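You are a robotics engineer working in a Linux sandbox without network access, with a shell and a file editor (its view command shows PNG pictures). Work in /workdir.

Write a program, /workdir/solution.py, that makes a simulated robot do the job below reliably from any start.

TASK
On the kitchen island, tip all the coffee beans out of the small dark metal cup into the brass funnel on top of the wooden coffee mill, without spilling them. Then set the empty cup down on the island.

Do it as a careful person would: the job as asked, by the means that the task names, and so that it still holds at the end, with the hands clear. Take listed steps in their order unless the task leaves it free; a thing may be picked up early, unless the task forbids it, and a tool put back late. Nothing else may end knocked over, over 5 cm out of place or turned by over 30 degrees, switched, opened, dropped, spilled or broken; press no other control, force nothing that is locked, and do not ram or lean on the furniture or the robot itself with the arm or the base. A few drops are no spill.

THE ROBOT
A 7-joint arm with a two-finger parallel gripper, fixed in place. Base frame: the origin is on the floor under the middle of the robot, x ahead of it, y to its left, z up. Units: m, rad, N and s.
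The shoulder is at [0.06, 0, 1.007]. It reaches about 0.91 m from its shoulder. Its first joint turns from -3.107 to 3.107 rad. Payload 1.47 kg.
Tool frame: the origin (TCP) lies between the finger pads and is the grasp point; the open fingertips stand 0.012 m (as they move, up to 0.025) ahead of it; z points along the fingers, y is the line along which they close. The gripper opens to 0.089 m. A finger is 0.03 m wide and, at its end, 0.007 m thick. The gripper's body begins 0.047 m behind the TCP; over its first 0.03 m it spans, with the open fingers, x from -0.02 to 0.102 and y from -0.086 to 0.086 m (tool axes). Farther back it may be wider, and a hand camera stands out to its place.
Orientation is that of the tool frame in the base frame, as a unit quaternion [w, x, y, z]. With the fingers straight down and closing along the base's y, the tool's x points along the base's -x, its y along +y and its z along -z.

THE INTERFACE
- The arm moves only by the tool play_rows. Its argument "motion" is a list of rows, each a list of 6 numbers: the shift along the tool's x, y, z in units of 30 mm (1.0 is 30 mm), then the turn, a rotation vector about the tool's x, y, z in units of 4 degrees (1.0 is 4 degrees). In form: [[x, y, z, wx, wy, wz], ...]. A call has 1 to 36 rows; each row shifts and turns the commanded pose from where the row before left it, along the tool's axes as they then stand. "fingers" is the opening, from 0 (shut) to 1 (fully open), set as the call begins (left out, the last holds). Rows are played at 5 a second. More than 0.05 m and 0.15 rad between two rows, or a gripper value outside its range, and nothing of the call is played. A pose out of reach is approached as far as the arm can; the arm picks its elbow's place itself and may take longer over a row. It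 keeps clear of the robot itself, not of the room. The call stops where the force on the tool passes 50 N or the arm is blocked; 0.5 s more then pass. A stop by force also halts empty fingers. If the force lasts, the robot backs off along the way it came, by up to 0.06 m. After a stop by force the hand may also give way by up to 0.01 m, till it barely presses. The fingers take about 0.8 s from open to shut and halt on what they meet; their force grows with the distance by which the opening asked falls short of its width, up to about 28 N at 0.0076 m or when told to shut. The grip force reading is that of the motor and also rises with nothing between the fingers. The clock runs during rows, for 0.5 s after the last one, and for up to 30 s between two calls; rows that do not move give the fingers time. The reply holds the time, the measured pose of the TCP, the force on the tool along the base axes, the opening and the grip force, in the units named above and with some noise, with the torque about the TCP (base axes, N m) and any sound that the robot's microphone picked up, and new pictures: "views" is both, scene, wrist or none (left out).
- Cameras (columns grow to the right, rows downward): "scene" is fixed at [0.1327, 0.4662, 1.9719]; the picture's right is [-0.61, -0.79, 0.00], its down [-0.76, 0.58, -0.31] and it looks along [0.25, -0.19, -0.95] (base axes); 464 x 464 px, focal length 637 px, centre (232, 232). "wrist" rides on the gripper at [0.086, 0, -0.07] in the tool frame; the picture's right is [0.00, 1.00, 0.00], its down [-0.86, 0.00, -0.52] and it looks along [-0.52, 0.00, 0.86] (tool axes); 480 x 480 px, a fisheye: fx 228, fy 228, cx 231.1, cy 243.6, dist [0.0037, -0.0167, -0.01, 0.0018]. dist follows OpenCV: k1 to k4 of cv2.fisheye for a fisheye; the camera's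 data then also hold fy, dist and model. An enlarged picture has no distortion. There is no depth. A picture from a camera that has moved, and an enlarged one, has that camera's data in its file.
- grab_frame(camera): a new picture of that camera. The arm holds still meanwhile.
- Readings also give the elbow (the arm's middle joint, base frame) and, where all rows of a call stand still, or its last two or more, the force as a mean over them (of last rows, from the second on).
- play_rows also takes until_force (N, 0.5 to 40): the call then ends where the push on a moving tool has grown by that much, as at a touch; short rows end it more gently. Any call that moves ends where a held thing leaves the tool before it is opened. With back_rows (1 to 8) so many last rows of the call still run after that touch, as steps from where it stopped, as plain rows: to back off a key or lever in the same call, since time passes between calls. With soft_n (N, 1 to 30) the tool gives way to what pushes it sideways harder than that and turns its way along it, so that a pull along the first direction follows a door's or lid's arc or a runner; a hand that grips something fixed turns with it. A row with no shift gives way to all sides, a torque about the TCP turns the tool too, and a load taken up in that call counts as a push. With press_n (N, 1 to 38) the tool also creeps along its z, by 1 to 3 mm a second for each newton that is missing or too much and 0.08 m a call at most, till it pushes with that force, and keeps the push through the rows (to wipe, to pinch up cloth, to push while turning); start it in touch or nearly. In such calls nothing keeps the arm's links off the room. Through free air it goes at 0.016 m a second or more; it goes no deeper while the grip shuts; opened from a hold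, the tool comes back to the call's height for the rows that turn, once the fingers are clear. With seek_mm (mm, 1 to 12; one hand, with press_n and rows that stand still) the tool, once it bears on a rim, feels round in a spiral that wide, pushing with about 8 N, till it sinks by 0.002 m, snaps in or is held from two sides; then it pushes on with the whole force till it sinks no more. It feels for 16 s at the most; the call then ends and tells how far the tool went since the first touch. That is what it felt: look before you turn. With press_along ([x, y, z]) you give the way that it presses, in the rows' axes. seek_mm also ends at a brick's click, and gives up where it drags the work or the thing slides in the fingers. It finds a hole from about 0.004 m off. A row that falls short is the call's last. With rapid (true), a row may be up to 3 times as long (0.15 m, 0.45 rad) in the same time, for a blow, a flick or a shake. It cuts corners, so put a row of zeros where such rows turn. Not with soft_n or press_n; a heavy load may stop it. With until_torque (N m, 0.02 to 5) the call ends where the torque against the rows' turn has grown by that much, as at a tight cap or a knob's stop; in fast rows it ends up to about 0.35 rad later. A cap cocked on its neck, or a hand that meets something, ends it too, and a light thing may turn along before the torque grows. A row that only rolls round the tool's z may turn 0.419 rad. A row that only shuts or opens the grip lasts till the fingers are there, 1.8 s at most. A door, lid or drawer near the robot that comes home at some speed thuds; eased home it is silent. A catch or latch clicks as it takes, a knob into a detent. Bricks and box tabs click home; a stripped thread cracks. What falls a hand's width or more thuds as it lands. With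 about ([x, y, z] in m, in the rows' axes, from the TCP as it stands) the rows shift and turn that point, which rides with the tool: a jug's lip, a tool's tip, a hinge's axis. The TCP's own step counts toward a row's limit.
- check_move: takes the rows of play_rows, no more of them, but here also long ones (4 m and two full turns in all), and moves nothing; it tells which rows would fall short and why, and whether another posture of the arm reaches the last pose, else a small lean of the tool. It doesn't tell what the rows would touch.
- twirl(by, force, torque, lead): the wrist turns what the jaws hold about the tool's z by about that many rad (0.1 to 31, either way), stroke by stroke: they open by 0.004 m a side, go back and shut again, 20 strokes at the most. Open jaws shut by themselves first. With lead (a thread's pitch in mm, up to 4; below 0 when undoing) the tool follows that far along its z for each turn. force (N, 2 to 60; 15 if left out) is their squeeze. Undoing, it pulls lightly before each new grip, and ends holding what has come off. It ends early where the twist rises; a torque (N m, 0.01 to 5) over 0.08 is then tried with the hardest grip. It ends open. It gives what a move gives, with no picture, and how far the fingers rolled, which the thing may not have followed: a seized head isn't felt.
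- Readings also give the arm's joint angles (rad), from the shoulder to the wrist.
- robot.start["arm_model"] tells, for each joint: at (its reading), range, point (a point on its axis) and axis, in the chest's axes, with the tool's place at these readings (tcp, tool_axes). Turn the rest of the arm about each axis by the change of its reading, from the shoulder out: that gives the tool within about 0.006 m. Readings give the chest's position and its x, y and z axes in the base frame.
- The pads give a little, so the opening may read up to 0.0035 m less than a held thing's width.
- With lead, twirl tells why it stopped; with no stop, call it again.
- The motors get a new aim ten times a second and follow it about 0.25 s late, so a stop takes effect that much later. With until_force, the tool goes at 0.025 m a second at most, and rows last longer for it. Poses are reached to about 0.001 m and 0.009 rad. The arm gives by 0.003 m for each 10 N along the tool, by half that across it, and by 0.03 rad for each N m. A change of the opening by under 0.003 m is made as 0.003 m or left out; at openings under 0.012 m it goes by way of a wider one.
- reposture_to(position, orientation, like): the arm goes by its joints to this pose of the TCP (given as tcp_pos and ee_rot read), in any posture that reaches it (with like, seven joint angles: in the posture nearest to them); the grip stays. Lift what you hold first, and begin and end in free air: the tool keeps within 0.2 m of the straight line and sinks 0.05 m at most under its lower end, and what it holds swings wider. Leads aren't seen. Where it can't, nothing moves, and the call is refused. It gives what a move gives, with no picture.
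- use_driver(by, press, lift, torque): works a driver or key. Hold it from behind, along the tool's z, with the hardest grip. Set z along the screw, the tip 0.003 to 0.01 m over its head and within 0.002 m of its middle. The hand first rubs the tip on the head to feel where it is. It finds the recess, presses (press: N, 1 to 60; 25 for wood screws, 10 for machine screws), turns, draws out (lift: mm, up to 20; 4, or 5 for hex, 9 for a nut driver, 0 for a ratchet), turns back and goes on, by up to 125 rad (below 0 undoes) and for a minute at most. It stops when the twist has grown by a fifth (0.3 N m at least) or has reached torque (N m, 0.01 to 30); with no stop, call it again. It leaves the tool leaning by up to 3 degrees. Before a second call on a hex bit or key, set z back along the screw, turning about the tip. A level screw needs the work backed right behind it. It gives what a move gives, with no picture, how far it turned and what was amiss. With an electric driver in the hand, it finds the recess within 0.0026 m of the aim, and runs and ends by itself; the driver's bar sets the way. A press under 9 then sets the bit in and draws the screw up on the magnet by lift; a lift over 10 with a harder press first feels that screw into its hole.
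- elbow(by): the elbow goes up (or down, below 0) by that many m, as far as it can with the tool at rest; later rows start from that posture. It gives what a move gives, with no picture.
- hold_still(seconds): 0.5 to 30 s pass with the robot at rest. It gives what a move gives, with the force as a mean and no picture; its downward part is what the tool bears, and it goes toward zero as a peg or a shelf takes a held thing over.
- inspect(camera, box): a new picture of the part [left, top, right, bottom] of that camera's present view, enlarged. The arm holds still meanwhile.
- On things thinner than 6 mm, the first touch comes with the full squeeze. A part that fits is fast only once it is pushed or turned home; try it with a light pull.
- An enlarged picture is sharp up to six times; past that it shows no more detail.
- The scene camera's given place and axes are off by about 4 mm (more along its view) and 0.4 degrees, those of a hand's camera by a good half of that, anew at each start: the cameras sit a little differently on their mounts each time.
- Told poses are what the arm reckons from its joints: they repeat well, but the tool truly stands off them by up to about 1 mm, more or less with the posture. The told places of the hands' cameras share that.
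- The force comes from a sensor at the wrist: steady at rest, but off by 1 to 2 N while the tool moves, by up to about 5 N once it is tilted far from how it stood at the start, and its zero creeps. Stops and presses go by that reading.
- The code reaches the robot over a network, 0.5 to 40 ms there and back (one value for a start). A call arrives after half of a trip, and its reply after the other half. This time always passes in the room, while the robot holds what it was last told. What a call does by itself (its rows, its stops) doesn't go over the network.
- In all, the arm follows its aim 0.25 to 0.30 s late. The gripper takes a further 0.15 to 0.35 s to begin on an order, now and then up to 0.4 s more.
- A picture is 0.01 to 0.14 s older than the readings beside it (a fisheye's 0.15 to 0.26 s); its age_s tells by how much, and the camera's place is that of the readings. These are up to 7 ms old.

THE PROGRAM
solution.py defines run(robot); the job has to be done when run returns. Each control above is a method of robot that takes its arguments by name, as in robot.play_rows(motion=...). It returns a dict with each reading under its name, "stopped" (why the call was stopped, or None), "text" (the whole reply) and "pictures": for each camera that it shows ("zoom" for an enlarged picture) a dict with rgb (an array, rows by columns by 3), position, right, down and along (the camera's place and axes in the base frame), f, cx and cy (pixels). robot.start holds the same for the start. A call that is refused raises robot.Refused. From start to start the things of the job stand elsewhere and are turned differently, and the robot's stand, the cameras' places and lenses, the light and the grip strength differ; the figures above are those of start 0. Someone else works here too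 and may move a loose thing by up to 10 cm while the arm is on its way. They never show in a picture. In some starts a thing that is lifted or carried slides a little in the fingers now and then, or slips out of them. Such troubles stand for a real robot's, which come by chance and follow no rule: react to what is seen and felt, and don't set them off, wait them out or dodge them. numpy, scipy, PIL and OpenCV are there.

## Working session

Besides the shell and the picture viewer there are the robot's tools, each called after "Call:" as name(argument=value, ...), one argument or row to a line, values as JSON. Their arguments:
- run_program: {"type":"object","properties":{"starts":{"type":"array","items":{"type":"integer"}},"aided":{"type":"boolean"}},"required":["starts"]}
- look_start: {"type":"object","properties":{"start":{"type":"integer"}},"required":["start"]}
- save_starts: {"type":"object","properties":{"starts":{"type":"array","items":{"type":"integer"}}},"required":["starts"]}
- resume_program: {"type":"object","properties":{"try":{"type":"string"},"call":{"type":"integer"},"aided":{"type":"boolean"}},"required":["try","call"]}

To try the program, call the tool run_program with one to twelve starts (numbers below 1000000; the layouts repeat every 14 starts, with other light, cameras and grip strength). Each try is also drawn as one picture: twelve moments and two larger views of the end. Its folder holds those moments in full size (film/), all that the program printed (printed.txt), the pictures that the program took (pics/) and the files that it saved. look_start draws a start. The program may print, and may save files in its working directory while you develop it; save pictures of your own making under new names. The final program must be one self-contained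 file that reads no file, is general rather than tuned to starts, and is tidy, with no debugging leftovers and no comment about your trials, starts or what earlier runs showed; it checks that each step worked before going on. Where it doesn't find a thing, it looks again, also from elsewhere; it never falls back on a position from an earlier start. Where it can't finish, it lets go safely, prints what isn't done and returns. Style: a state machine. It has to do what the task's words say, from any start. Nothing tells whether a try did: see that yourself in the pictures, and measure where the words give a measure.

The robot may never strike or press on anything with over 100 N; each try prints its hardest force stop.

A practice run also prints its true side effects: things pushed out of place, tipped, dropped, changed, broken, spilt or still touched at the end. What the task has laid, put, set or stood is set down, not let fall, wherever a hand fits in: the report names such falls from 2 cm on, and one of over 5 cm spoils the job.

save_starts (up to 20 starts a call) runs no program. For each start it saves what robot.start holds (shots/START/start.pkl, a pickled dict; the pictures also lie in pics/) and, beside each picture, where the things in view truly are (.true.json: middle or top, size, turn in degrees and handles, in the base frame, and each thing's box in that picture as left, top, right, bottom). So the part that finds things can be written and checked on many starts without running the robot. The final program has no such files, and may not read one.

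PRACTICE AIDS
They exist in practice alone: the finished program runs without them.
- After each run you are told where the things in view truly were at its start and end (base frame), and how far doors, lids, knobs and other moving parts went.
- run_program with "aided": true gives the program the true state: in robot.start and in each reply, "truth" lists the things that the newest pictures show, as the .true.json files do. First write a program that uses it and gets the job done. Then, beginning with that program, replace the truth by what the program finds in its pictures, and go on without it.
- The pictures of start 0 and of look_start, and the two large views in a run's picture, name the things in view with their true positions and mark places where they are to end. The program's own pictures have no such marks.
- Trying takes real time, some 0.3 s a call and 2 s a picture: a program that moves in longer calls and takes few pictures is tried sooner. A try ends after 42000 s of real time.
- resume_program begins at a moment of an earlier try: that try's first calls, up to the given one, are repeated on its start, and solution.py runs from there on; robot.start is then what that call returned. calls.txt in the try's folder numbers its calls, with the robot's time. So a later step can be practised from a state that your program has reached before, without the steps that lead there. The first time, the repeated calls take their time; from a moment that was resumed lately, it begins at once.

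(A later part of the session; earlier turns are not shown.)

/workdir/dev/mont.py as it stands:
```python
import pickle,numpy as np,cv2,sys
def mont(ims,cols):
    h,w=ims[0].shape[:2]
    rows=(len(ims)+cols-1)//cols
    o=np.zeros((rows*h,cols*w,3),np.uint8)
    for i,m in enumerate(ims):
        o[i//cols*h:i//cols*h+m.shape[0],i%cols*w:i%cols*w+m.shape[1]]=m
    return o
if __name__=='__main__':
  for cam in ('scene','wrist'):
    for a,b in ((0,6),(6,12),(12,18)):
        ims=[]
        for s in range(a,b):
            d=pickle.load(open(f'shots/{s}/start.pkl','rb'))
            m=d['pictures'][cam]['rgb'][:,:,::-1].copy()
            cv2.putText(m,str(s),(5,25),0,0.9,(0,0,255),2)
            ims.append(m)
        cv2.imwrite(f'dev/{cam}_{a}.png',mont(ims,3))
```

```bash
cd /workdir; ls -la . dev dev/src data runs | head -120; cat dev/src/a_head.py; cat dev/src/b_see.py
```

```text
.:
total 40
drwxr-xr-x  8 agent agent 4096 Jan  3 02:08 .
drwxr-xr-x 22 root  root  4096 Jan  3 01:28 ..
drwxr-xr-x  2 agent agent 4096 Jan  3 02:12 data
drwxr-xr-x  3 agent agent 4096 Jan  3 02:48 dev
drwxr-xr-x  2 agent agent 4096 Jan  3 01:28 pics
drwxr-xr-x 29 agent agent 4096 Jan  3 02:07 runs
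drwxr-xr-x 22 agent agent 4096 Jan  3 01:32 shots
-rw-r--r--  1 agent agent 6438 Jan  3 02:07 solution.py
drwxr-xr-x  3 agent agent 4096 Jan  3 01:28 start0

data:
total 273584
drwxr-xr-x 2 agent agent     4096 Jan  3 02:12 .
drwxr-xr-x 8 agent agent     4096 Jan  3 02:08 ..
-rw-r--r-- 1 agent agent 38403316 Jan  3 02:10 ortho0.pkl
-rw-r--r-- 1 agent agent 38403316 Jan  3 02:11 ortho1.pkl
-rw-r--r-- 1 agent agent 38403316 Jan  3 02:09 ortho11.pkl
-rw-r--r-- 1 agent agent 38403316 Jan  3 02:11 ortho3.pkl
-rw-r--r-- 1 agent agent 38403316 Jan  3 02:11 ortho6.pkl
-rw-r--r-- 1 agent agent 38403316 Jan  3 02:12 ortho9.pkl
-rw-r--r-- 1 agent agent  8286135 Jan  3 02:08 survey0.pkl
-rw-r--r-- 1 agent agent  8281868 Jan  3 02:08 survey1.pkl
-rw-r--r-- 1 agent agent  8283817 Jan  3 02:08 survey11.pkl
-rw-r--r-- 1 agent agent  8287327 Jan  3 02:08 survey3.pkl
-rw-r--r-- 1 agent agent  8284576 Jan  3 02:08 survey6.pkl
-rw-r--r-- 1 agent agent  8282941 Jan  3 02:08 survey9.pkl

dev:
total 13560
drwxr-xr-x 3 agent agent    4096 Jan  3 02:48 .
drwxr-xr-x 8 agent agent    4096 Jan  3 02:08 ..
-rw-r--r-- 1 agent agent    4930 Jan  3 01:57 base.py
-rw-r--r-- 1 agent agent    1337 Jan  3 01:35 ex1.py
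-rw-r--r-- 1 agent agent     814 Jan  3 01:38 ex2.py
-rw-r--r-- 1 agent agent    2351 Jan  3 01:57 ex3.py
-rw-r--r-- 1 agent agent    1508 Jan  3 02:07 ex4.py
-rw-r--r-- 1 agent agent     815 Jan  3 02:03 ex5.py
-rw-r--r-- 1 agent agent    1548 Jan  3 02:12 fuse.py
-rw-r--r-- 1 agent agent     905 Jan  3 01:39 grip.py
-rw-r--r-- 1 agent agent     815 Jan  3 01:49 k1.py
-rw-r--r-- 1 agent agent     429 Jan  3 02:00 k2.py
-rw-r--r-- 1 agent agent     606 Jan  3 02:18 lib.py
-rw-r--r-- 1 agent agent 1248163 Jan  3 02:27 m.png
-rw-r--r-- 1 agent agent    1017 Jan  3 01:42 meas.py
-rw-r--r-- 1 agent agent    1215 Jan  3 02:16 millfit.py
-rw-r--r-- 1 agent agent     669 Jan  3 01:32 mont.py
-rw-r--r-- 1 agent agent 2129114 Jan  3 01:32 scene_0.png
-rw-r--r-- 1 agent agent 2151300 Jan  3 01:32 scene_12.png
-rw-r--r-- 1 agent agent 2174003 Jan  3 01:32 scene_6.png
-rw-r--r-- 1 agent agent     448 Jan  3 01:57 showlog.py
drwxr-xr-x 2 agent agent    4096 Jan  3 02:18 src
-rw-r--r-- 1 agent agent    3569 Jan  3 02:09 stereo.py
-rw-r--r-- 1 agent agent    1597 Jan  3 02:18 t1.py
-rw-r--r-- 1 agent agent     975 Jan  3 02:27 t2.py
-rw-r--r-- 1 agent agent     556 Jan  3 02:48 t3.py
-rw-r--r-- 1 agent agent 2096973 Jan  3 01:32 wrist_0.png
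-rw-r--r-- 1 agent agent 1995580 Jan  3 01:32 wrist_12.png
-rw-r--r-- 1 agent agent 1983435 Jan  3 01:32 wrist_6.png

dev/src:
total 24
drwxr-xr-x 2 agent agent 4096 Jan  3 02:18 .
drwxr-xr-x 3 agent agent 4096 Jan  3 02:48 ..
-rw-r--r-- 1 agent agent 5564 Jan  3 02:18 a_head.py
-rw-r--r-- 1 agent agent 6355 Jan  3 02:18 b_see.py

runs:
total 116
drwxr-xr-x 29 agent agent 4096 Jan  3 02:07 .
drwxr-xr-x  8 agent agent 4096 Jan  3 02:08 ..
drwxr-xr-x  3 agent agent 4096 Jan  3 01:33 002_start11
drwxr-xr-x  4 agent agent 4096 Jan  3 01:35 003_start0
drwxr-xr-x  4 agent agent 4096 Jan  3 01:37 004_start0
drwxr-xr-x  4 agent agent 4096 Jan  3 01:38 005_start7
drwxr-xr-x  4 agent agent 4096 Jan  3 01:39 006_start7
drwxr-xr-x  4 agent agent 4096 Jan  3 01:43 007_start2
drwxr-xr-x  4 agent agent 4096 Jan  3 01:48 008_start2
drwxr-xr-x  4 agent agent 4096 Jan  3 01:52 009_start2
drwxr-xr-x  4 agent agent 4096 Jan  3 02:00 010_start6
drwxr-xr-x  4 agent agent 4096 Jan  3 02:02 011_start0
drwxr-xr-x  4 agent agent 4096 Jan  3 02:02 011_start1
drwxr-xr-x  4 agent agent 4096 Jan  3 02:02 011_start11
drwxr-xr-x  4 agent agent 4096 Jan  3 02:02 011_start6
drwxr-xr-x  4 agent agent 4096 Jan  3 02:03 012_start1
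drwxr-xr-x  4 agent agent 4096 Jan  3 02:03 012_start6
drwxr-xr-x  4 agent agent 4096 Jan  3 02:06 013_start0
drwxr-xr-x  4 agent agent 4096 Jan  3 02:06 013_start1
drwxr-xr-x  4 agent agent 4096 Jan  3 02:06 013_start11
drwxr-xr-x  4 agent agent 4096 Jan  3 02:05 013_start2
drwxr-xr-x  4 agent agent 4096 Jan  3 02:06 013_start3
drwxr-xr-x  4 agent agent 4096 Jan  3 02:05 013_start6
drwxr-xr-x  4 agent agent 4096 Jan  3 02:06 013_start9
drwxr-xr-x  4 agent agent 4096 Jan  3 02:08 014_start0
drwxr-xr-x  4 agent agent 4096 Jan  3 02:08 014_start1
drwxr-xr-x  4 agent agent 4096 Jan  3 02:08 014_start3
drwxr-xr-x  4 agent agent 4096 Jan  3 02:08 014_start6
drwxr-xr-x  4 agent agent 4096 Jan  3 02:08 014_start9
"""Tip the coffee beans from the metal cup into the mill's funnel and set the cup down.

The hand camera surveys the island. The cup, the funnel and any glass jar are found by
their rims; everything else enters a height map made by stereo. A slanted grasp, a pour
that rolls the hand over and a free place for the cup are planned against that map with
a model of the arm. Each step is checked by sight or feel before the next one begins.

Units are m, rad, N and s. A pose is a pair (position, rotation matrix) in the base frame.
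"""
import itertools

import cv2
import numpy as np
from scipy import ndimage
from scipy.spatial.transform import Rotation

UP = np.array([0.0, 0.0, 1.0])
DEG = np.pi / 180

# Sizes of things. Heights count from the island's top.
ISLAND_Z = 0.90
CUP_RADIUS, CUP_FOOT_RADIUS, CUP_HEIGHT = 0.028, 0.024, 0.060
FUNNEL_RADIUS, FUNNEL_HEIGHT = 0.0455, 0.196
JAR_RADIUS, JAR_HEIGHT, JAR_FILL = 0.036, 0.110, 0.025
CRANK_REACH, CRANK_HEIGHT = (0.088, 0.126), 0.168
MILL_BOXES = np.array([                              # low and high corners, x along the crank
    [(-0.071, -0.071, 0.000), (0.071, 0.071, 0.012)],    # foot
    [(-0.061, -0.061, 0.000), (0.061, 0.061, 0.073)],    # wooden case
    [(-0.040, -0.040, 0.000), (0.040, 0.040, 0.142)],    # iron housing
    [(-0.012, -0.097, 0.000), (0.012, 0.000, 0.044)],    # drawer knob
    [(0.000, -0.009, 0.100), (0.084, 0.009, 0.118)],     # crank shaft
    [(0.066, -0.012, 0.100), (0.137, 0.012, 0.180)],     # crank arm and handle
])


# ---------------------------------------------------------------------------- geometry

def unit(v):
    return v / np.linalg.norm(v, axis=-1, keepdims=True)


def heading(angle):
    """Level unit vector(s) at that angle from the base's x."""
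    return np.stack([np.cos(angle), np.sin(angle), np.zeros_like(angle)], -1)


def turn(vector):
    return Rotation.from_rotvec(vector).as_matrix()


def turn_between(rot_a, rot_b):
    """Rotation vector, in the axes of rot_a, that leads to rot_b."""
    return Rotation.from_matrix(rot_a.T @ rot_b).as_rotvec()


def hand_rotation(azimuth, pitch, roll=0.0):
    """Fingers along the azimuth, pitched below level; the camera is on top at no roll."""
    z = np.cos(pitch) * heading(azimuth) - np.sin(pitch) * UP
    x = np.sin(pitch) * heading(azimuth) + np.cos(pitch) * UP
    return np.column_stack([x, np.cross(z, x), z]) @ turn(roll * UP)


def subdivide(poses, step, angle):
    """The poses after the first, with more put in so that no step or turn is larger."""
    out = []
    for (p0, r0), (p1, r1) in zip(poses, poses[1:]):
        vector = turn_between(r0, r1)
        count = int(np.ceil(max(np.linalg.norm(p1 - p0) / step,
                                np.linalg.norm(vector) / angle, 1e-6)))
        shares = np.arange(1, count + 1)[:, None] / count
        out += zip(p0 + shares * (p1 - p0), r0 @ turn(shares * vector))
    return out


def hand_spheres(opening):
    """The hand as rows of (x, y, z, radius) in the tool frame."""
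    half = opening / 2
    tip = 0.025 - 0.013 * (opening / 0.089) ** 2.7
    rows = []

    def bar(a, b, radius, count):
        rows.extend([*point, radius] for point in np.linspace(a, b, count))

    for side in (-1, 1):
        hub = (0, side * (half + 0.009), tip - 0.049)
        knuckle = (0, side * (0.049 + 0.65 * half), 1.35 * tip - 0.087)
        for x in (-0.012, -0.004, 0.004, 0.012):
            y = side * (half + 0.0035)
            bar((x, y, tip - 0.003), (x, y, tip - 0.04), 0.0035, 7)
        for x in (-0.006, 0.006):
            y = side * (half + 0.007)
            bar((x, y, tip - 0.015), (x, y, tip - 0.04), 0.0065, 4)
        bar(hub, knuckle, 0.011, 4)
        bar(knuckle, (0, side * 0.045, -0.086), 0.009, 3)
        bar(hub, (0, side * 0.025, -0.058), 0.008, 3)
        bar((-0.042, side * 0.01, -0.094), (-0.042, side * 0.01, -0.113), 0.016, 2)
        bar((0.003, side * 0.022, -0.09), (0, side * 0.012, -0.14), 0.037, 3)
    for x in (-0.008, 0.016):
        bar((x, -0.04, -0.061), (x, 0.04, -0.061), 0.014, 6)
    bar((0, 0, -0.17), (0, 0, -0.27), 0.046, 4)
    bar((0.082, 0, -0.098), (0.045, 0, -0.122), 0.009, 4)
    rows.append([0.092, 0, -0.085, 0.021])
    return np.array(rows)


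class HeldCup:
    """Where the cup sits in the tool frame: the middle of its rim and its axis."""

    def __init__(self, rim, axis):
        self.rim, self.axis = rim, axis
        self.axes = np.column_stack([np.cross([0, 1, 0], axis), [0, 1, 0], axis])
        self.pitch = np.arctan2(-axis[2], axis[0])    # of the hand, with the cup upright

    @classmethod
    def gripped(cls, pitch, height):
        axis = np.array([np.cos(pitch), 0, -np.sin(pitch)])
        return cls((CUP_HEIGHT - height) * axis, axis)

    def spheres(self):
        around = heading(np.arange(12) * 30 * DEG) @ self.axes.T
        rows = []
        for share in (0.08, 0.36, 0.64, 0.92):
            radius = CUP_RADIUS + share * (CUP_FOOT_RADIUS - CUP_RADIUS) - 0.005
            points = self.rim - share * CUP_HEIGHT * self.axis + radius * around
            rows.append(np.column_stack([points, np.full(len(points), 0.006)]))
        return np.vstack(rows)

    def upright(self, foot, azimuth):
        """Pose of the hand with the cup standing upright on the point foot."""
        rot = hand_rotation(azimuth, self.pitch)
        return foot + CUP_HEIGHT * UP - rot @ self.rim, rot


def reading_pose(reading):
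    w, x, y, z = reading["ee_rot"]
    return np.array(reading["tcp_pos"]), Rotation.from_quat([x, y, z, w]).as_matrix()


# ---------------------------------------------------------------------------- seeing

class View:
    """A picture with its camera, and a mask of the pixels that nothing of ours hides."""

    def __init__(self, picture, hidden_by=()):
        self.data = picture
        self.rgb = np.asarray(picture["rgb"], np.float32)
        self.position = np.asarray(picture["position"], float)
        self.axes = np.column_stack([picture[k] for k in ("right", "down", "along")])
        self.fisheye = picture.get("model") == "fisheye"
        self.mask = np.ones(self.rgb.shape[:2], np.uint8)
        if self.fisheye:
            size = len(self.mask)
            self.mask[:] = 0
            cv2.circle(self.mask, (size // 2, size // 2), int(0.475 * size), 1, -1)
        for *middle, radius in hidden_by:
            self._hide(np.array(middle), radius + 0.005)

    def _hide(self, middle, radius):
        distance = np.linalg.norm(middle - self.position)
        ray = (middle - self.position) / distance
        if distance < 1.3 * radius or ray @ self.axes[:, 2] < 0.1:
            return
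        across = np.linalg.svd(ray[None])[2][1:]
        around = heading(np.arange(16) * np.pi / 8)[:, :2] @ across
        outline = middle + around * distance * np.tan(np.arcsin(radius / distance))
        cv2.fillPoly(self.mask, [self.project(outline).clip(-2000, 2000).astype(np.int32)], 0)

    def project(self, points):
        x, y, z = np.moveaxis((points - self.position) @ self.axes, -1, 0)
        if self.fisheye:
            off_axis = np.hypot(x, y) + 1e-12
            angle = np.minimum(np.arctan2(off_axis, z), 1.45)
            scale = angle * np.polyval([*self.data["dist"][::-1], 1], angle ** 2) / off_axis
        else:
            scale = 1 / np.maximum(z, 1e-6)
        f = self.data["f"]
        return np.stack([self.data["cx"] + f * x * scale,
                         self.data["cy"] + self.data.get("fy", f) * y * scale], -1)

    def sample(self, points):
        """Colours at a 2-D array of points, and which of the points are in sight."""
        pixels = self.project(points).astype(np.float32)
        return (cv2.remap(self.rgb, pixels, None, cv2.INTER_CUBIC).clip(0, 255),
                cv2.remap(self.mask, pixels, None, cv2.INTER_NEAREST).astype(np.float32))


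def grid(middle, reach, cell, axes=np.eye(3)):
    """Square of points round the middle, in the plane of the first two axes."""
    ticks = cell * np.arange(-round(reach / cell), round(reach / cell) + 1)
    return middle + ticks[None, :, None] * axes[:, 0] + ticks[:, None, None] * axes[:, 1]


def disc_mean(image, radius):
    """Mean over a disc of that many pixels round each pixel."""
    ticks = np.arange(-int(radius), int(radius) + 1)
    kernel = (np.hypot(ticks[:, None], ticks) <= radius).astype(np.float32)
    return cv2.filter2D(image.astype(np.float32), -1, kernel / kernel.sum())


def shares(rgb):
    """Green and blue as shares of red."""
    red = rgb[..., 0] + 4
    return (rgb[..., 1] + 2) / red, (rgb[..., 2] + 1) / red


def looks_dark(rgb):
    return rgb.max(-1) < 75


def looks_brass(rgb):
    green, blue = shares(rgb)
    return (green > 0.25) & (green < 0.8) & (blue < 0.36 * green + 0.06) & (rgb[..., 0] > 20)


def looks_grain(rgb):
    green, blue = shares(rgb)
    return (green > 0.8) & (green < 1.03) & (blue > 0.5) & (blue < 0.9) & (rgb[..., 0] > 60)


class Rim:
    """A kind of round vessel: its rim, and the look of what is seen inside that."""

    def __init__(self, radius, height, inside, brighter_outside, least):
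        self.radius, self.height, self.inside = radius, height, inside
        self.brighter_outside, self.least = brighter_outside, least

    def evidence(self, view, points, cell):
        """Maps over the points: edge along the rim, rim in sight, inside look, inside in sight."""
        rgb, seen = view.sample(points)
        smooth = cv2.GaussianBlur(np.log(rgb + 20), (0, 0), 0.8)
        if self.brighter_outside:
            smooth = smooth.mean(2)[..., None]
        slope_y, slope_x = np.gradient(smooth, axis=(0, 1))
        edge, sight = np.zeros_like(seen), np.zeros_like(seen)
        spokes = heading(np.arange(36) * 10 * DEG).astype(np.float32)
        for c, s, _ in spokes:
            outward, sideways = c * slope_x + s * slope_y, c * slope_y - s * slope_x
            if not self.brighter_outside:
                outward = np.abs(outward)
            strength = np.tanh((outward - np.abs(sideways)).max(2).clip(0) / 0.15) * seen
            shift = np.array([[1, 0, c * self.radius / cell], [0, 1, s * self.radius / cell]])
            moved = cv2.warpAffine(cv2.merge([strength, seen]), shift, seen.shape,
                                   flags=cv2.INTER_LINEAR | cv2.WARP_INVERSE_MAP)
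            edge += moved[..., 0] / len(spokes)
            sight += moved[..., 1] / len(spokes)
        inner = 0.8 * self.radius / cell
        return np.array([edge, sight, disc_mean(self.inside(rgb) * seen, inner),
                         disc_mean(seen, inner)])

    def search(self, views, middle, reach, cell, axes=np.eye(3)):
        """Best middle for the rim within reach of the given one, in its plane, and its score."""
        points = grid(middle, reach + self.radius + 3 * cell, cell, axes)
        edge, sight, look, inner = sum(self.evidence(view, points, cell) for view in views)
        floor = 0.35 * len(views)
        score = edge / np.maximum(sight, floor) * look / np.maximum(inner, floor)
        score[np.linalg.norm(points - middle, axis=-1) > reach] = 0
        best = np.unravel_index(score.argmax(), score.shape)
        return points[best], float(score[best])

    def find(self, views, near, reach):
        """Foot of such a vessel standing on the island within reach of near, or None."""
        middle = np.array([near[0], near[1], ISLAND_Z + self.height])
        distance = min(np.linalg.norm(view.position - middle) for view in views)
        middle, _ = self.search(views, middle, reach, np.clip(distance / 170, 0.0015, 0.003))
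        middle, score = self.search(views, middle, 0.005, np.clip(distance / 200, 0.001, 0.002))
        return middle - self.height * UP if score > self.least else None


CUP = Rim(CUP_RADIUS - 0.0018, CUP_HEIGHT, looks_dark, True, 0.3)
FUNNEL = Rim(FUNNEL_RADIUS - 0.001, FUNNEL_HEIGHT, looks_brass, False, 0.15)
```

```bash
cd /workdir; cat dev/lib.py; cat dev/base.py; cat dev/ex3.py; cat dev/ex4.py
```

```text
import glob,pickle,sys,time
sys.path.insert(0,'dev')
from mont import mont
exec(''.join(open(f).read() for f in sorted(glob.glob('dev/src/*.py'))))
np.set_printoptions(precision=3,suppress=True,linewidth=170)
def wview(P,r,extra=None):
    p,R=reading_pose(r);S=hand_spheres(r['grip_width'])
    if extra is not None: S=np.vstack([S,extra])
    S[:,:3]=S[:,:3]@R.T+p
    return View(P,S)
def load(s):
    L=pickle.load(open(f'data/survey{s}.pkl','rb'));return [wview(l[1],l[2]) for l in L if l[0]=='wrist'],L[-1][1],L[-2][2]
def bgr(v): return (v.rgb[...,::-1]*(0.5+0.5*v.mask[...,None])).astype(np.uint8)
import numpy as np, pickle, time
from scipy.spatial.transform import Rotation as Rot
def pose(r):
    w,x,y,z=r['ee_rot']
    return np.array(r['tcp_pos']),Rot.from_quat([x,y,z,w]).as_matrix()
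def rows_to(p,R,p1,R1,step=0.04,turn=0.12):
    rv=Rot.from_matrix(R.T@R1).as_rotvec()
    n=max(1,int(np.ceil(np.linalg.norm(p1-p)/step)),int(np.ceil(np.linalg.norm(rv)/turn)))
    out=[];d=(p1-p)/n
    for i in range(n):
        Ri=R@Rot.from_rotvec(rv*i/n).as_matrix()
        out.append(list(Ri.T@d/0.03)+list(np.degrees(rv/n)/4))
    return [[float(v) for v in r] for r in out]
def frame(az,el):
    az,el=np.radians(az),np.radians(el)
    z=np.array([np.cos(az)*np.cos(el),np.sin(az)*np.cos(el),-np.sin(el)])
    x=np.array([np.cos(az)*np.sin(el),np.sin(az)*np.sin(el),np.cos(el)])
    return np.column_stack([x,np.cross(z,x),z])
class A:
    def __init__(s,robot): s.robot=robot; s.r=robot.start; s.log=[]
    def go(s,p1,R1,step=0.04,turn=0.12,**k):
        p,R=pose(s.r)
        rows=rows_to(p,R,np.array(p1,float),R1,step,turn)
        while rows:
            s.r=s.robot.play_rows(motion=rows[:36],**k); rows=rows[36:]
        p,R=pose(s.r)
        print('go',np.round(p1,3),'err',np.round(p-p1,4),np.round(Rot.from_matrix(R.T@R1).as_rotvec(),3),s.r['stopped'],s.r['joint angles'],s.r['t'])
        return s.r
    def pic(s,cam):
        r=s.robot.grab_frame(camera=cam); P=r['pictures'][cam]; s.log.append((cam,P,s.r)); return P
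    def zoom(s,cam,box):
        r=s.robot.inspect(camera=cam,box=[int(np.clip(b,0,464 if cam=="scene" else 480)) for b in box]); P=r['pictures']['zoom']; s.log.append((cam+'zoom',P,s.r)); return P
    def save(s,n='log.pkl'): pickle.dump(s.log,open(n,'wb'))
def proj(P,X):
    d=np.asarray(X,float)-P['position']
    x,y,z=d@P['right'],d@P['down'],d@P['along']
    if P.get('model')=='fisheye':
        r=np.hypot(x,y)+1e-12;t=np.arctan2(r,z);k=P['dist']
        s=t*(1+k[0]*t**2+k[1]*t**4+k[2]*t**6+k[3]*t**8)/r
        return np.stack([P['cx']+P['f']*x*s,P['cy']+P['fy']*y*s],-1)
    return np.stack([P['cx']+P['f']*x/z,P['cy']+P.get('fy',P['f'])*y/z],-1)
def ray(P,u):
    u=np.asarray(u,float)
    x=(u[...,0]-P['cx'])/P['f'];y=(u[...,1]-P['cy'])/P.get('fy',P['f'])
    if P.get('model')=='fisheye':
        rd=np.hypot(x,y)+1e-12;t=rd.copy();k=P['dist']
        for _ in range(8): t=rd/(1+k[0]*t**2+k[1]*t**4+k[2]*t**6+k[3]*t**8)
        x,y,z=x/rd*np.sin(t),y/rd*np.sin(t),np.cos(t)
    else: z=np.ones_like(x)
    d=x[...,None]*P['right']+y[...,None]*P['down']+z[...,None]*P['along']
    return d/np.linalg.norm(d,axis=-1,keepdims=True)
def onz(P,u,z):
    d=ray(P,u); return P['position']+d*((z-P['position'][2])/d[...,2:3])
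def chain(p,R,poses,step=0.04,turn=0.12):
    rows=[]
    for p1,R1 in poses:
        rows+=rows_to(p,R,p1,R1,step,turn);p,R=p1,R1
    return rows
def rz(a): return Rot.from_euler('z',a,degrees=True).as_matrix()
class Kin:
    def __init__(s,start):
        m=start['arm_model'];C=np.array(start['chest axes']).T;c=np.array(start['chest position'])
        s.at=np.array(m['at']);s.rng=np.array(m['range'])
        s.pt=np.array(m['point'])@C.T+c;s.ax=np.array(m['axis'])@C.T
        s.ax/=np.linalg.norm(s.ax,axis=1,keepdims=True)
        s.tcp=C@m['tcp']+c;s.R=Rot.from_matrix(C@np.array(m['tool_axes']).T).as_matrix()
    def fk(s,q):
        R=np.eye(3);t=np.zeros(3);P=np.zeros((7,3));A=np.zeros((7,3))
        Rs=Rot.from_rotvec(s.ax*(np.asarray(q)-s.at)[:,None]).as_matrix()
        for i in range(7):
            P[i]=R@s.pt[i]+t;A[i]=R@s.ax[i]
            R=R@Rs[i];t=P[i]-R@s.pt[i]
        return R@s.tcp+t,R@s.R,P,A
    def ik(s,q,p1,R1,W=np.ones(7),it=20):
        q=np.array(q,float)
        for _ in range(it):
            p,R,P,A=s.fk(q)
            e=np.r_[p1-p,Rot.from_matrix(R1@R.T).as_rotvec()]
            if np.abs(e).max()<1e-4: break
            J=np.vstack([np.cross(A,p-P).T,A.T])*W
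            q+=W*(J.T@np.linalg.solve(J@J.T+1e-5*np.eye(6),e))
        return q
def pour_R(A,e,th,ph):
    e,th,ph=np.radians([e,th,ph])
    u=np.array([-np.sin(th)*np.cos(ph),-np.sin(th)*np.sin(ph),np.cos(th)])
    ut=frame(0,np.degrees(e)).T@u
    al=np.degrees(np.arcsin(-ut[2]));rho=np.degrees(np.arctan2(-ut[1],ut[0]))
    return frame(A,al)@rz(rho)
def play(a,poses,**k):
    kw={x:k.pop(x) for x in ('step','turn') if x in k}
    rows=chain(*pose(a.r),poses,**kw)
    while rows:
        a.r=a.robot.play_rows(motion=rows[:36],**k);rows=rows[36:]
        if a.r['stopped'] or 'short' in a.r['text']: print(a.r['text']);raise SystemExit
def to_pose(a,K,p,R,az):
    q=np.array([np.radians(az),0.0,0,1.9,0,0.5,0]);p0,R0=K.fk(q)[:2]
    rv=Rot.from_matrix(R0.T@R).as_rotvec()
    for f in np.linspace(0,1,20): q=K.ik(q,p0+f*(p-p0),R0@Rot.from_rotvec(rv*f).as_matrix())
    print('target q',q.round(2));assert np.abs(q).max()<3.1
    q0=np.array(a.r['joint angles'])
    play(a,[K.fk(q0+(q-q0)*f)[:2] for f in np.linspace(0,1,30)[1:]])
    a.go(p,R)
def run(robot):
    a=A(robot);K=Kin(robot.start)
    T={t['name']:t for t in robot.start['truth']}
    def upd():
        for t in a.log[-1][2]['truth']: T[t['name']]=t
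        return np.array(T['bean cup']['centre']),np.array(T['coffee mill']['centre'])
    S=robot.start['pictures']['scene']
    cup=np.array(T['bean cup']['centre'])
    u=proj(S,cup); a.zoom('scene',[u[0]-39,u[1]-39,u[0]+39,u[1]+39])
    az=np.degrees(np.arctan2(cup[1],cup[0]-0.06))
    e=45;hg=0.04
    Rg=frame(az,e)
    G=np.array([cup[0],cup[1],0.9+hg])
    to_pose(a,K,G+[0,0,0.25],Rg,az)
    a.r=robot.elbow(by=0.2);print(a.r['text'])
    a.go(G-0.07*Rg[:,2],Rg,fingers=0.9)
    a.pic('wrist');cup,mill=upd();G=np.array([cup[0],cup[1],0.9+hg])
    a.go(G,Rg,step=0.01,until_force=8)
    a.r=robot.play_rows(motion=[[0]*6]*2,fingers=0);print(a.r['grip_width'],a.r['finger_force'],a.r['force'])
    a.pic('wrist')
    a.go(G+[0,0,0.25],Rg,step=0.02);print(a.r['grip_width'],a.r['finger_force'],a.r['force'])
    a.r=robot.hold_still(seconds=1);print(a.r['force'])
    paz=np.degrees(np.arctan2(mill[1],mill[0]-0.06))
    ax=Rg.T@[0,0,1.]
    def at(th):
        R=pour_R(paz,e,max(th,0.01),SG*np.interp(th,[0,80,130],[80,45,30]))
        c=R@ax;d=np.array([c[0],c[1],0]);d/=np.linalg.norm(d)
        dn=c*c[2]-[0,0,1];dn/=np.linalg.norm(dn)
        h=np.interp(th,[0,60,85,130],[0.085,0.024,0.012,0.014])
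        L=np.array([mill[0],mill[1],1.096+h])-0.018*d
        return L-(0.06-hg)*c-0.028*dn,R
    SG=1
    a.go(*at(0),step=0.02,turn=0.08)
    a.pic('wrist');cup,mill=upd()
    print(robot.check_move(motion=chain(*pose(a.r),[at(t) for t in range(0,131,10)],1,1))['text'])
    play(a,[at(t) for t in range(0,61,5)],step=0.02,turn=0.08)
    u=proj(S,[mill[0],mill[1],1.096])
    for th in range(70,131,10):
        play(a,[at(t) for t in np.arange(th-9,th+.1,1)])
        a.r=robot.hold_still(seconds=1);print(th,a.r['force'],a.r['joint angles'],set(a.r)-set(robot.start))
        a.pic('wrist')
        a.zoom('scene',[u[0]-50,u[1]-50,u[0]+50,u[1]+50])
    play(a,[at(t) for t in range(130,-1,-5)])
    a.go(G+[0,0,0.25],Rg)
    a.zoom('scene',[u[0]-50,u[1]-50,u[0]+50,u[1]+50])
    a.pic('wrist')
    a.go(G+[0,0,0.02],Rg)
    a.go(G-[0,0,0.01],Rg,step=0.005,until_force=3)
    a.r=robot.play_rows(motion=[[0]*6]*2,fingers=0.9)
    a.go(G-0.1*Rg[:,2],Rg)
    a.save()
def run(robot):
    a=A(robot);K=Kin(robot.start)
    T={t['name']:t for t in robot.start['truth']}
    S=robot.start['pictures']['scene']
    cup=np.array(T['bean cup']['centre']);mill=np.array(T['coffee mill']['centre'])
    m=0.6*cup+0.4*mill;psi=np.degrees(np.arctan2(m[1],m[0]-0.06))
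    def vp(az,r,z,e): return np.array([0.06+r*np.cos(np.radians(az)),r*np.sin(np.radians(az)),z]),frame(az,e)
    def rp(q):
        q=np.array(q,float);p,R=K.fk(q)[:2];o=Rot.from_matrix(R).as_quat()
        a.r=robot.reposture_to(position=list(p),orientation=[o[3],*o[:3]],like=list(q))
    q0=np.array(a.r['joint angles']);p,R=pose(a.r);az=min(np.arctan2(p[1],p[0]-0.06),1.2)
    def gl(q):
        q=np.array(q,float);q0=np.array(a.r['joint angles'])
        play(a,[K.fk(q0+(q-q0)*f)[:2] for f in np.linspace(0,1,20)[1:]])
    a1=np.radians(psi+24);az=min(a1,1.2)
    for q in ([az,-0.1,0,1.1,0,2.14,q0[6]],[az,-0.1,0,1.1,0,2.14,0]):
        try: rp(q)
        except robot.Refused: print('refused',q);gl(q)
    gl([az,-0.74,0,2.06,0,1.04,0]);gl([a1,-0.74,0,2.06,0,1.04,0]);print(a1,a.r['joint angles'])
    for k,(r,z,azs) in enumerate(((0.38,1.30,(24,12,0,-12,-24)),(0.45,1.27,(-24,-12,0,12,24)))):
        for az in azs:
            play(a,[vp(psi+az,r,z,45)]);a.r=robot.play_rows(motion=[[0]*6],views='wrist');a.log.append(('wrist',a.r['pictures']['wrist'],a.r))
            for t in a.r['truth']: T[t['name']]=t
    a.log.append(('start',S,robot.start));a.log.append(('truth',T,None))
    a.save('survey.pkl')
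```

```bash
cd /workdir; cat dev/stereo.py; cat dev/fuse.py; cat dev/showlog.py; nproc; free -g; python3 -c "import cv2,scipy,numpy;print(cv2.__version__,scipy.__version__,numpy.__version__)"
```

```text
import sys;sys.path.insert(0,'dev')
from base import *
from mont import mont
import cv2
from scipy import ndimage as ndi
TABLE=0.9;RES=0.003
def hand_mask(shape=(480,480)):
    m=np.zeros(shape,np.uint8);cv2.circle(m,(236,242),232,1,-1)
    cv2.fillPoly(m,[np.array([(0,480),(0,370),(70,335),(118,268),(145,268),(162,315),(140,376),(320,376),(302,315),(320,268),(347,268),(395,335),(480,370),(480,480)])],0)
    return m
class Ortho:
    def __init__(s,P,org,n):
        s.c=np.array(P['position']);s.org=org;s.n=n
        g=np.stack(np.meshgrid(org[0]+RES*np.arange(n),org[1]+RES*np.arange(n),[TABLE]),-1)[:,:,0]
        u=proj(P,g).astype(np.float32)
        im=cv2.remap(P['rgb'],u[...,0],u[...,1],cv2.INTER_CUBIC).astype(np.float32)
        s.ok=cv2.remap(hand_mask(),u[...,0],u[...,1],cv2.INTER_NEAREST).astype(np.float32)
        s.im=im
        L=np.log(im+12)
        g=L.mean(2)
        s.feat=np.dstack([ (L[...,0]-L[...,2])*0.6,(L[...,1]-(L[...,0]+L[...,2])/2)*1.2,(g-cv2.GaussianBlur(g,(0,0),3))*2.5,g*0.25]).astype(np.float32)
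        s.feat[s.ok==0]=1e3
    def to_px(s,z):
        k=(s.c[2]-TABLE)/(s.c[2]-z)
        return k/RES,(s.c[:2]*(1-k)-s.org)/RES   # px = a*xy+b
def sgm(C,p1,p2):
    S=np.zeros_like(C)
    for A,B in ((C,S),(C.transpose(1,0,2),S.transpose(1,0,2))):
        for a,b in ((A,B),(A[::-1],B[::-1])):
            L=a[0].copy()
            for i in range(len(a)):
                L-=L.min(1,keepdims=True)
                M=np.minimum(L,p2)
                np.minimum(M[:,1:],L[:,:-1]+p1,out=M[:,1:]);np.minimum(M[:,:-1],L[:,1:]+p1,out=M[:,:-1])
                L=M+a[i];b[i]+=L
    return S
def depth(ref,others,p1=0.03,p2=0.5,tr=0.25):
    H=ref.c[2]-TABLE
    ks=np.r_[np.arange(0.34,0.97,0.03),np.arange(0.97,1.6,0.015),1.6*1.025**np.arange(30)]
    zs=ref.c[2]-H/ks
    n=ref.n;C=np.empty((len(zs),n,n),np.float32)
    for l,z in enumerate(zs):
        a,b=ref.to_px(z);cs=[]
        for o in others:
            a2,b2=o.to_px(z);k=a2/a;t=b2-k*b
            w=cv2.warpAffine(o.feat,np.array([[k,0,t[0]],[0,k,t[1]]]),(n,n),flags=cv2.INTER_LINEAR|cv2.WARP_INVERSE_MAP,borderValue=(1e3,)*4)
            d=cv2.transform(cv2.absdiff(w,ref.feat),np.ones((1,4)))
            cs.append(cv2.blur(np.minimum(d,tr),(3,3)))
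        cs=np.sort(cs,0);m=max(2,(len(others)+1)//2)
        C[l]=cs[:m].mean(0)
    C=np.ascontiguousarray(C.transpose(1,2,0))
    S=sgm(C,p1,p2);best=S.argmin(2)
    ref.z=zs[best].astype(np.float32);ref.cost=np.take_along_axis(C,best[...,None],2)[...,0]
    ref.z[ref.ok==0]=np.nan
def col(z,lo=0.85,hi=1.25):
    m=cv2.applyColorMap(np.clip((np.nan_to_num(z,nan=0)-lo)/(hi-lo)*255,0,255).astype(np.uint8),cv2.COLORMAP_TURBO);return m
def load(s):
    L=pickle.load(open(f'data/survey{s}.pkl','rb'));T=L[-1][1];V=[l[1] for l in L if l[0]=='wrist']
    return V,T,L[-2][1]
def build(V,T):
    m=0.6*np.array(T['bean cup']['centre'])+0.4*np.array(T['coffee mill']['centre']);psi=np.arctan2(m[1],m[0]-0.06)
    cen=np.array([0.06+0.72*np.cos(psi),0.72*np.sin(psi)]);n=400
    O=[Ortho(P,cen-n*RES/2,n) for P in V]
    for o in O:
        nb=sorted([x for x in O if x is not o],key=lambda x:np.linalg.norm(x.c-o.c))[:5]
        depth(o,nb)
    return O,m
if __name__=='__main__':
    V,T,S=load(int(sys.argv[1]));t=time.time();O,m=build(V,T);print(time.time()-t)
    pickle.dump([dict(o.__dict__,feat=None) for o in O],open(f'data/ortho{sys.argv[1]}.pkl','wb'))
    ims=[]
    for i in (1,2,6,8): ims+= [np.clip(O[i].im[::-1,:,::-1],0,255).astype(np.uint8),col(O[i].z[::-1])]
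    cv2.imwrite('dev/m.png',mont(ims,4))
import sys;sys.path.insert(0,'dev')
from stereo import *
CELL=0.004
def fuse(O,m,n=150):
    org=m[:2]-n*CELL/2
    zs=np.arange(0.9+CELL/2,1.24,CELL)
    free=np.zeros((len(zs),n,n),np.float32);occ=free.copy();beh=free.copy()
    for o in O:
        Z=np.nan_to_num(o.z,nan=9).astype(np.float32)
        for l,z in enumerate(zs):
            a,b=o.to_px(z);t=a*org+b;k=a*CELL
            w=cv2.warpAffine(Z,np.array([[k,0,t[0]],[0,k,t[1]]]),(n,n),flags=cv2.INTER_NEAREST|cv2.WARP_INVERSE_MAP,borderValue=9)
            d=z-w
            free[l]+=d>0.002;occ[l]+=(d<=0.002)&(d>-0.02);beh[l]+=(d<=-0.02)&(w<8)
    solid=~((free>=2)&(free>occ))&(occ+beh>0)
    solid=ndi.binary_opening(solid,np.ones((1,2,2)))
    H=np.where(solid.any(0),zs[len(zs)-1-solid[::-1].argmax(0)],0.9)
    return org,H
if __name__=='__main__':
  ims=[]
  for s in (0,1,3,6,9,11):
    V,T,S=load(s);O=[]
    for d in pickle.load(open(f'data/ortho{s}.pkl','rb')):
        o=Ortho.__new__(Ortho);o.__dict__.update(d);O.append(o)
    m=np.array(T['bean cup']['centre'])
    org,H=fuse(O,m,130)
    im=cv2.resize(col(H,0.88,1.15),None,fx=4,fy=4,interpolation=cv2.INTER_NEAREST)
    for nme,r in (('bean cup',.028),('coffee mill',.045),('rice jar',.036),('gas cylinder',.03),('small bowl',.058)):
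        if nme in T:
            c=((np.array(T[nme]['centre'][:2])-org)/CELL+.5)*4;cv2.circle(im,(int(c[0]),int(c[1])),int(r/CELL*4),(255,255,255),1)
    ims.append(im[::-1])
  cv2.imwrite('dev/m.png',mont(ims,3))
  for k,v in T.items(): print(k,v.get('size'),v.get('foot_top_z'))
import sys,glob,cv2
sys.path.insert(0,'dev')
from mont import mont
d=sys.argv[1]; a=int(sys.argv[2]); b=int(sys.argv[3]); cols=int(sys.argv[4]); S=int(sys.argv[5]) if len(sys.argv)>5 else 330
fs=sorted(glob.glob(d+'/pics/*.png'))[a:b or None]
ims=[]
for f in fs:
    m=cv2.resize(cv2.imread(f),(S,S),interpolation=cv2.INTER_AREA); cv2.putText(m,f.split('/')[-1][:-4],(5,15),0,0.5,(0,0,255),1); ims.append(m)
cv2.imwrite('dev/m.png',mont(ims,cols))
2
               total        used        free      shared  buff/cache   available
Mem:               3           0           3           0           0           3
Swap:              0           0           0
4.12.0 1.16.1 2.3.5
```

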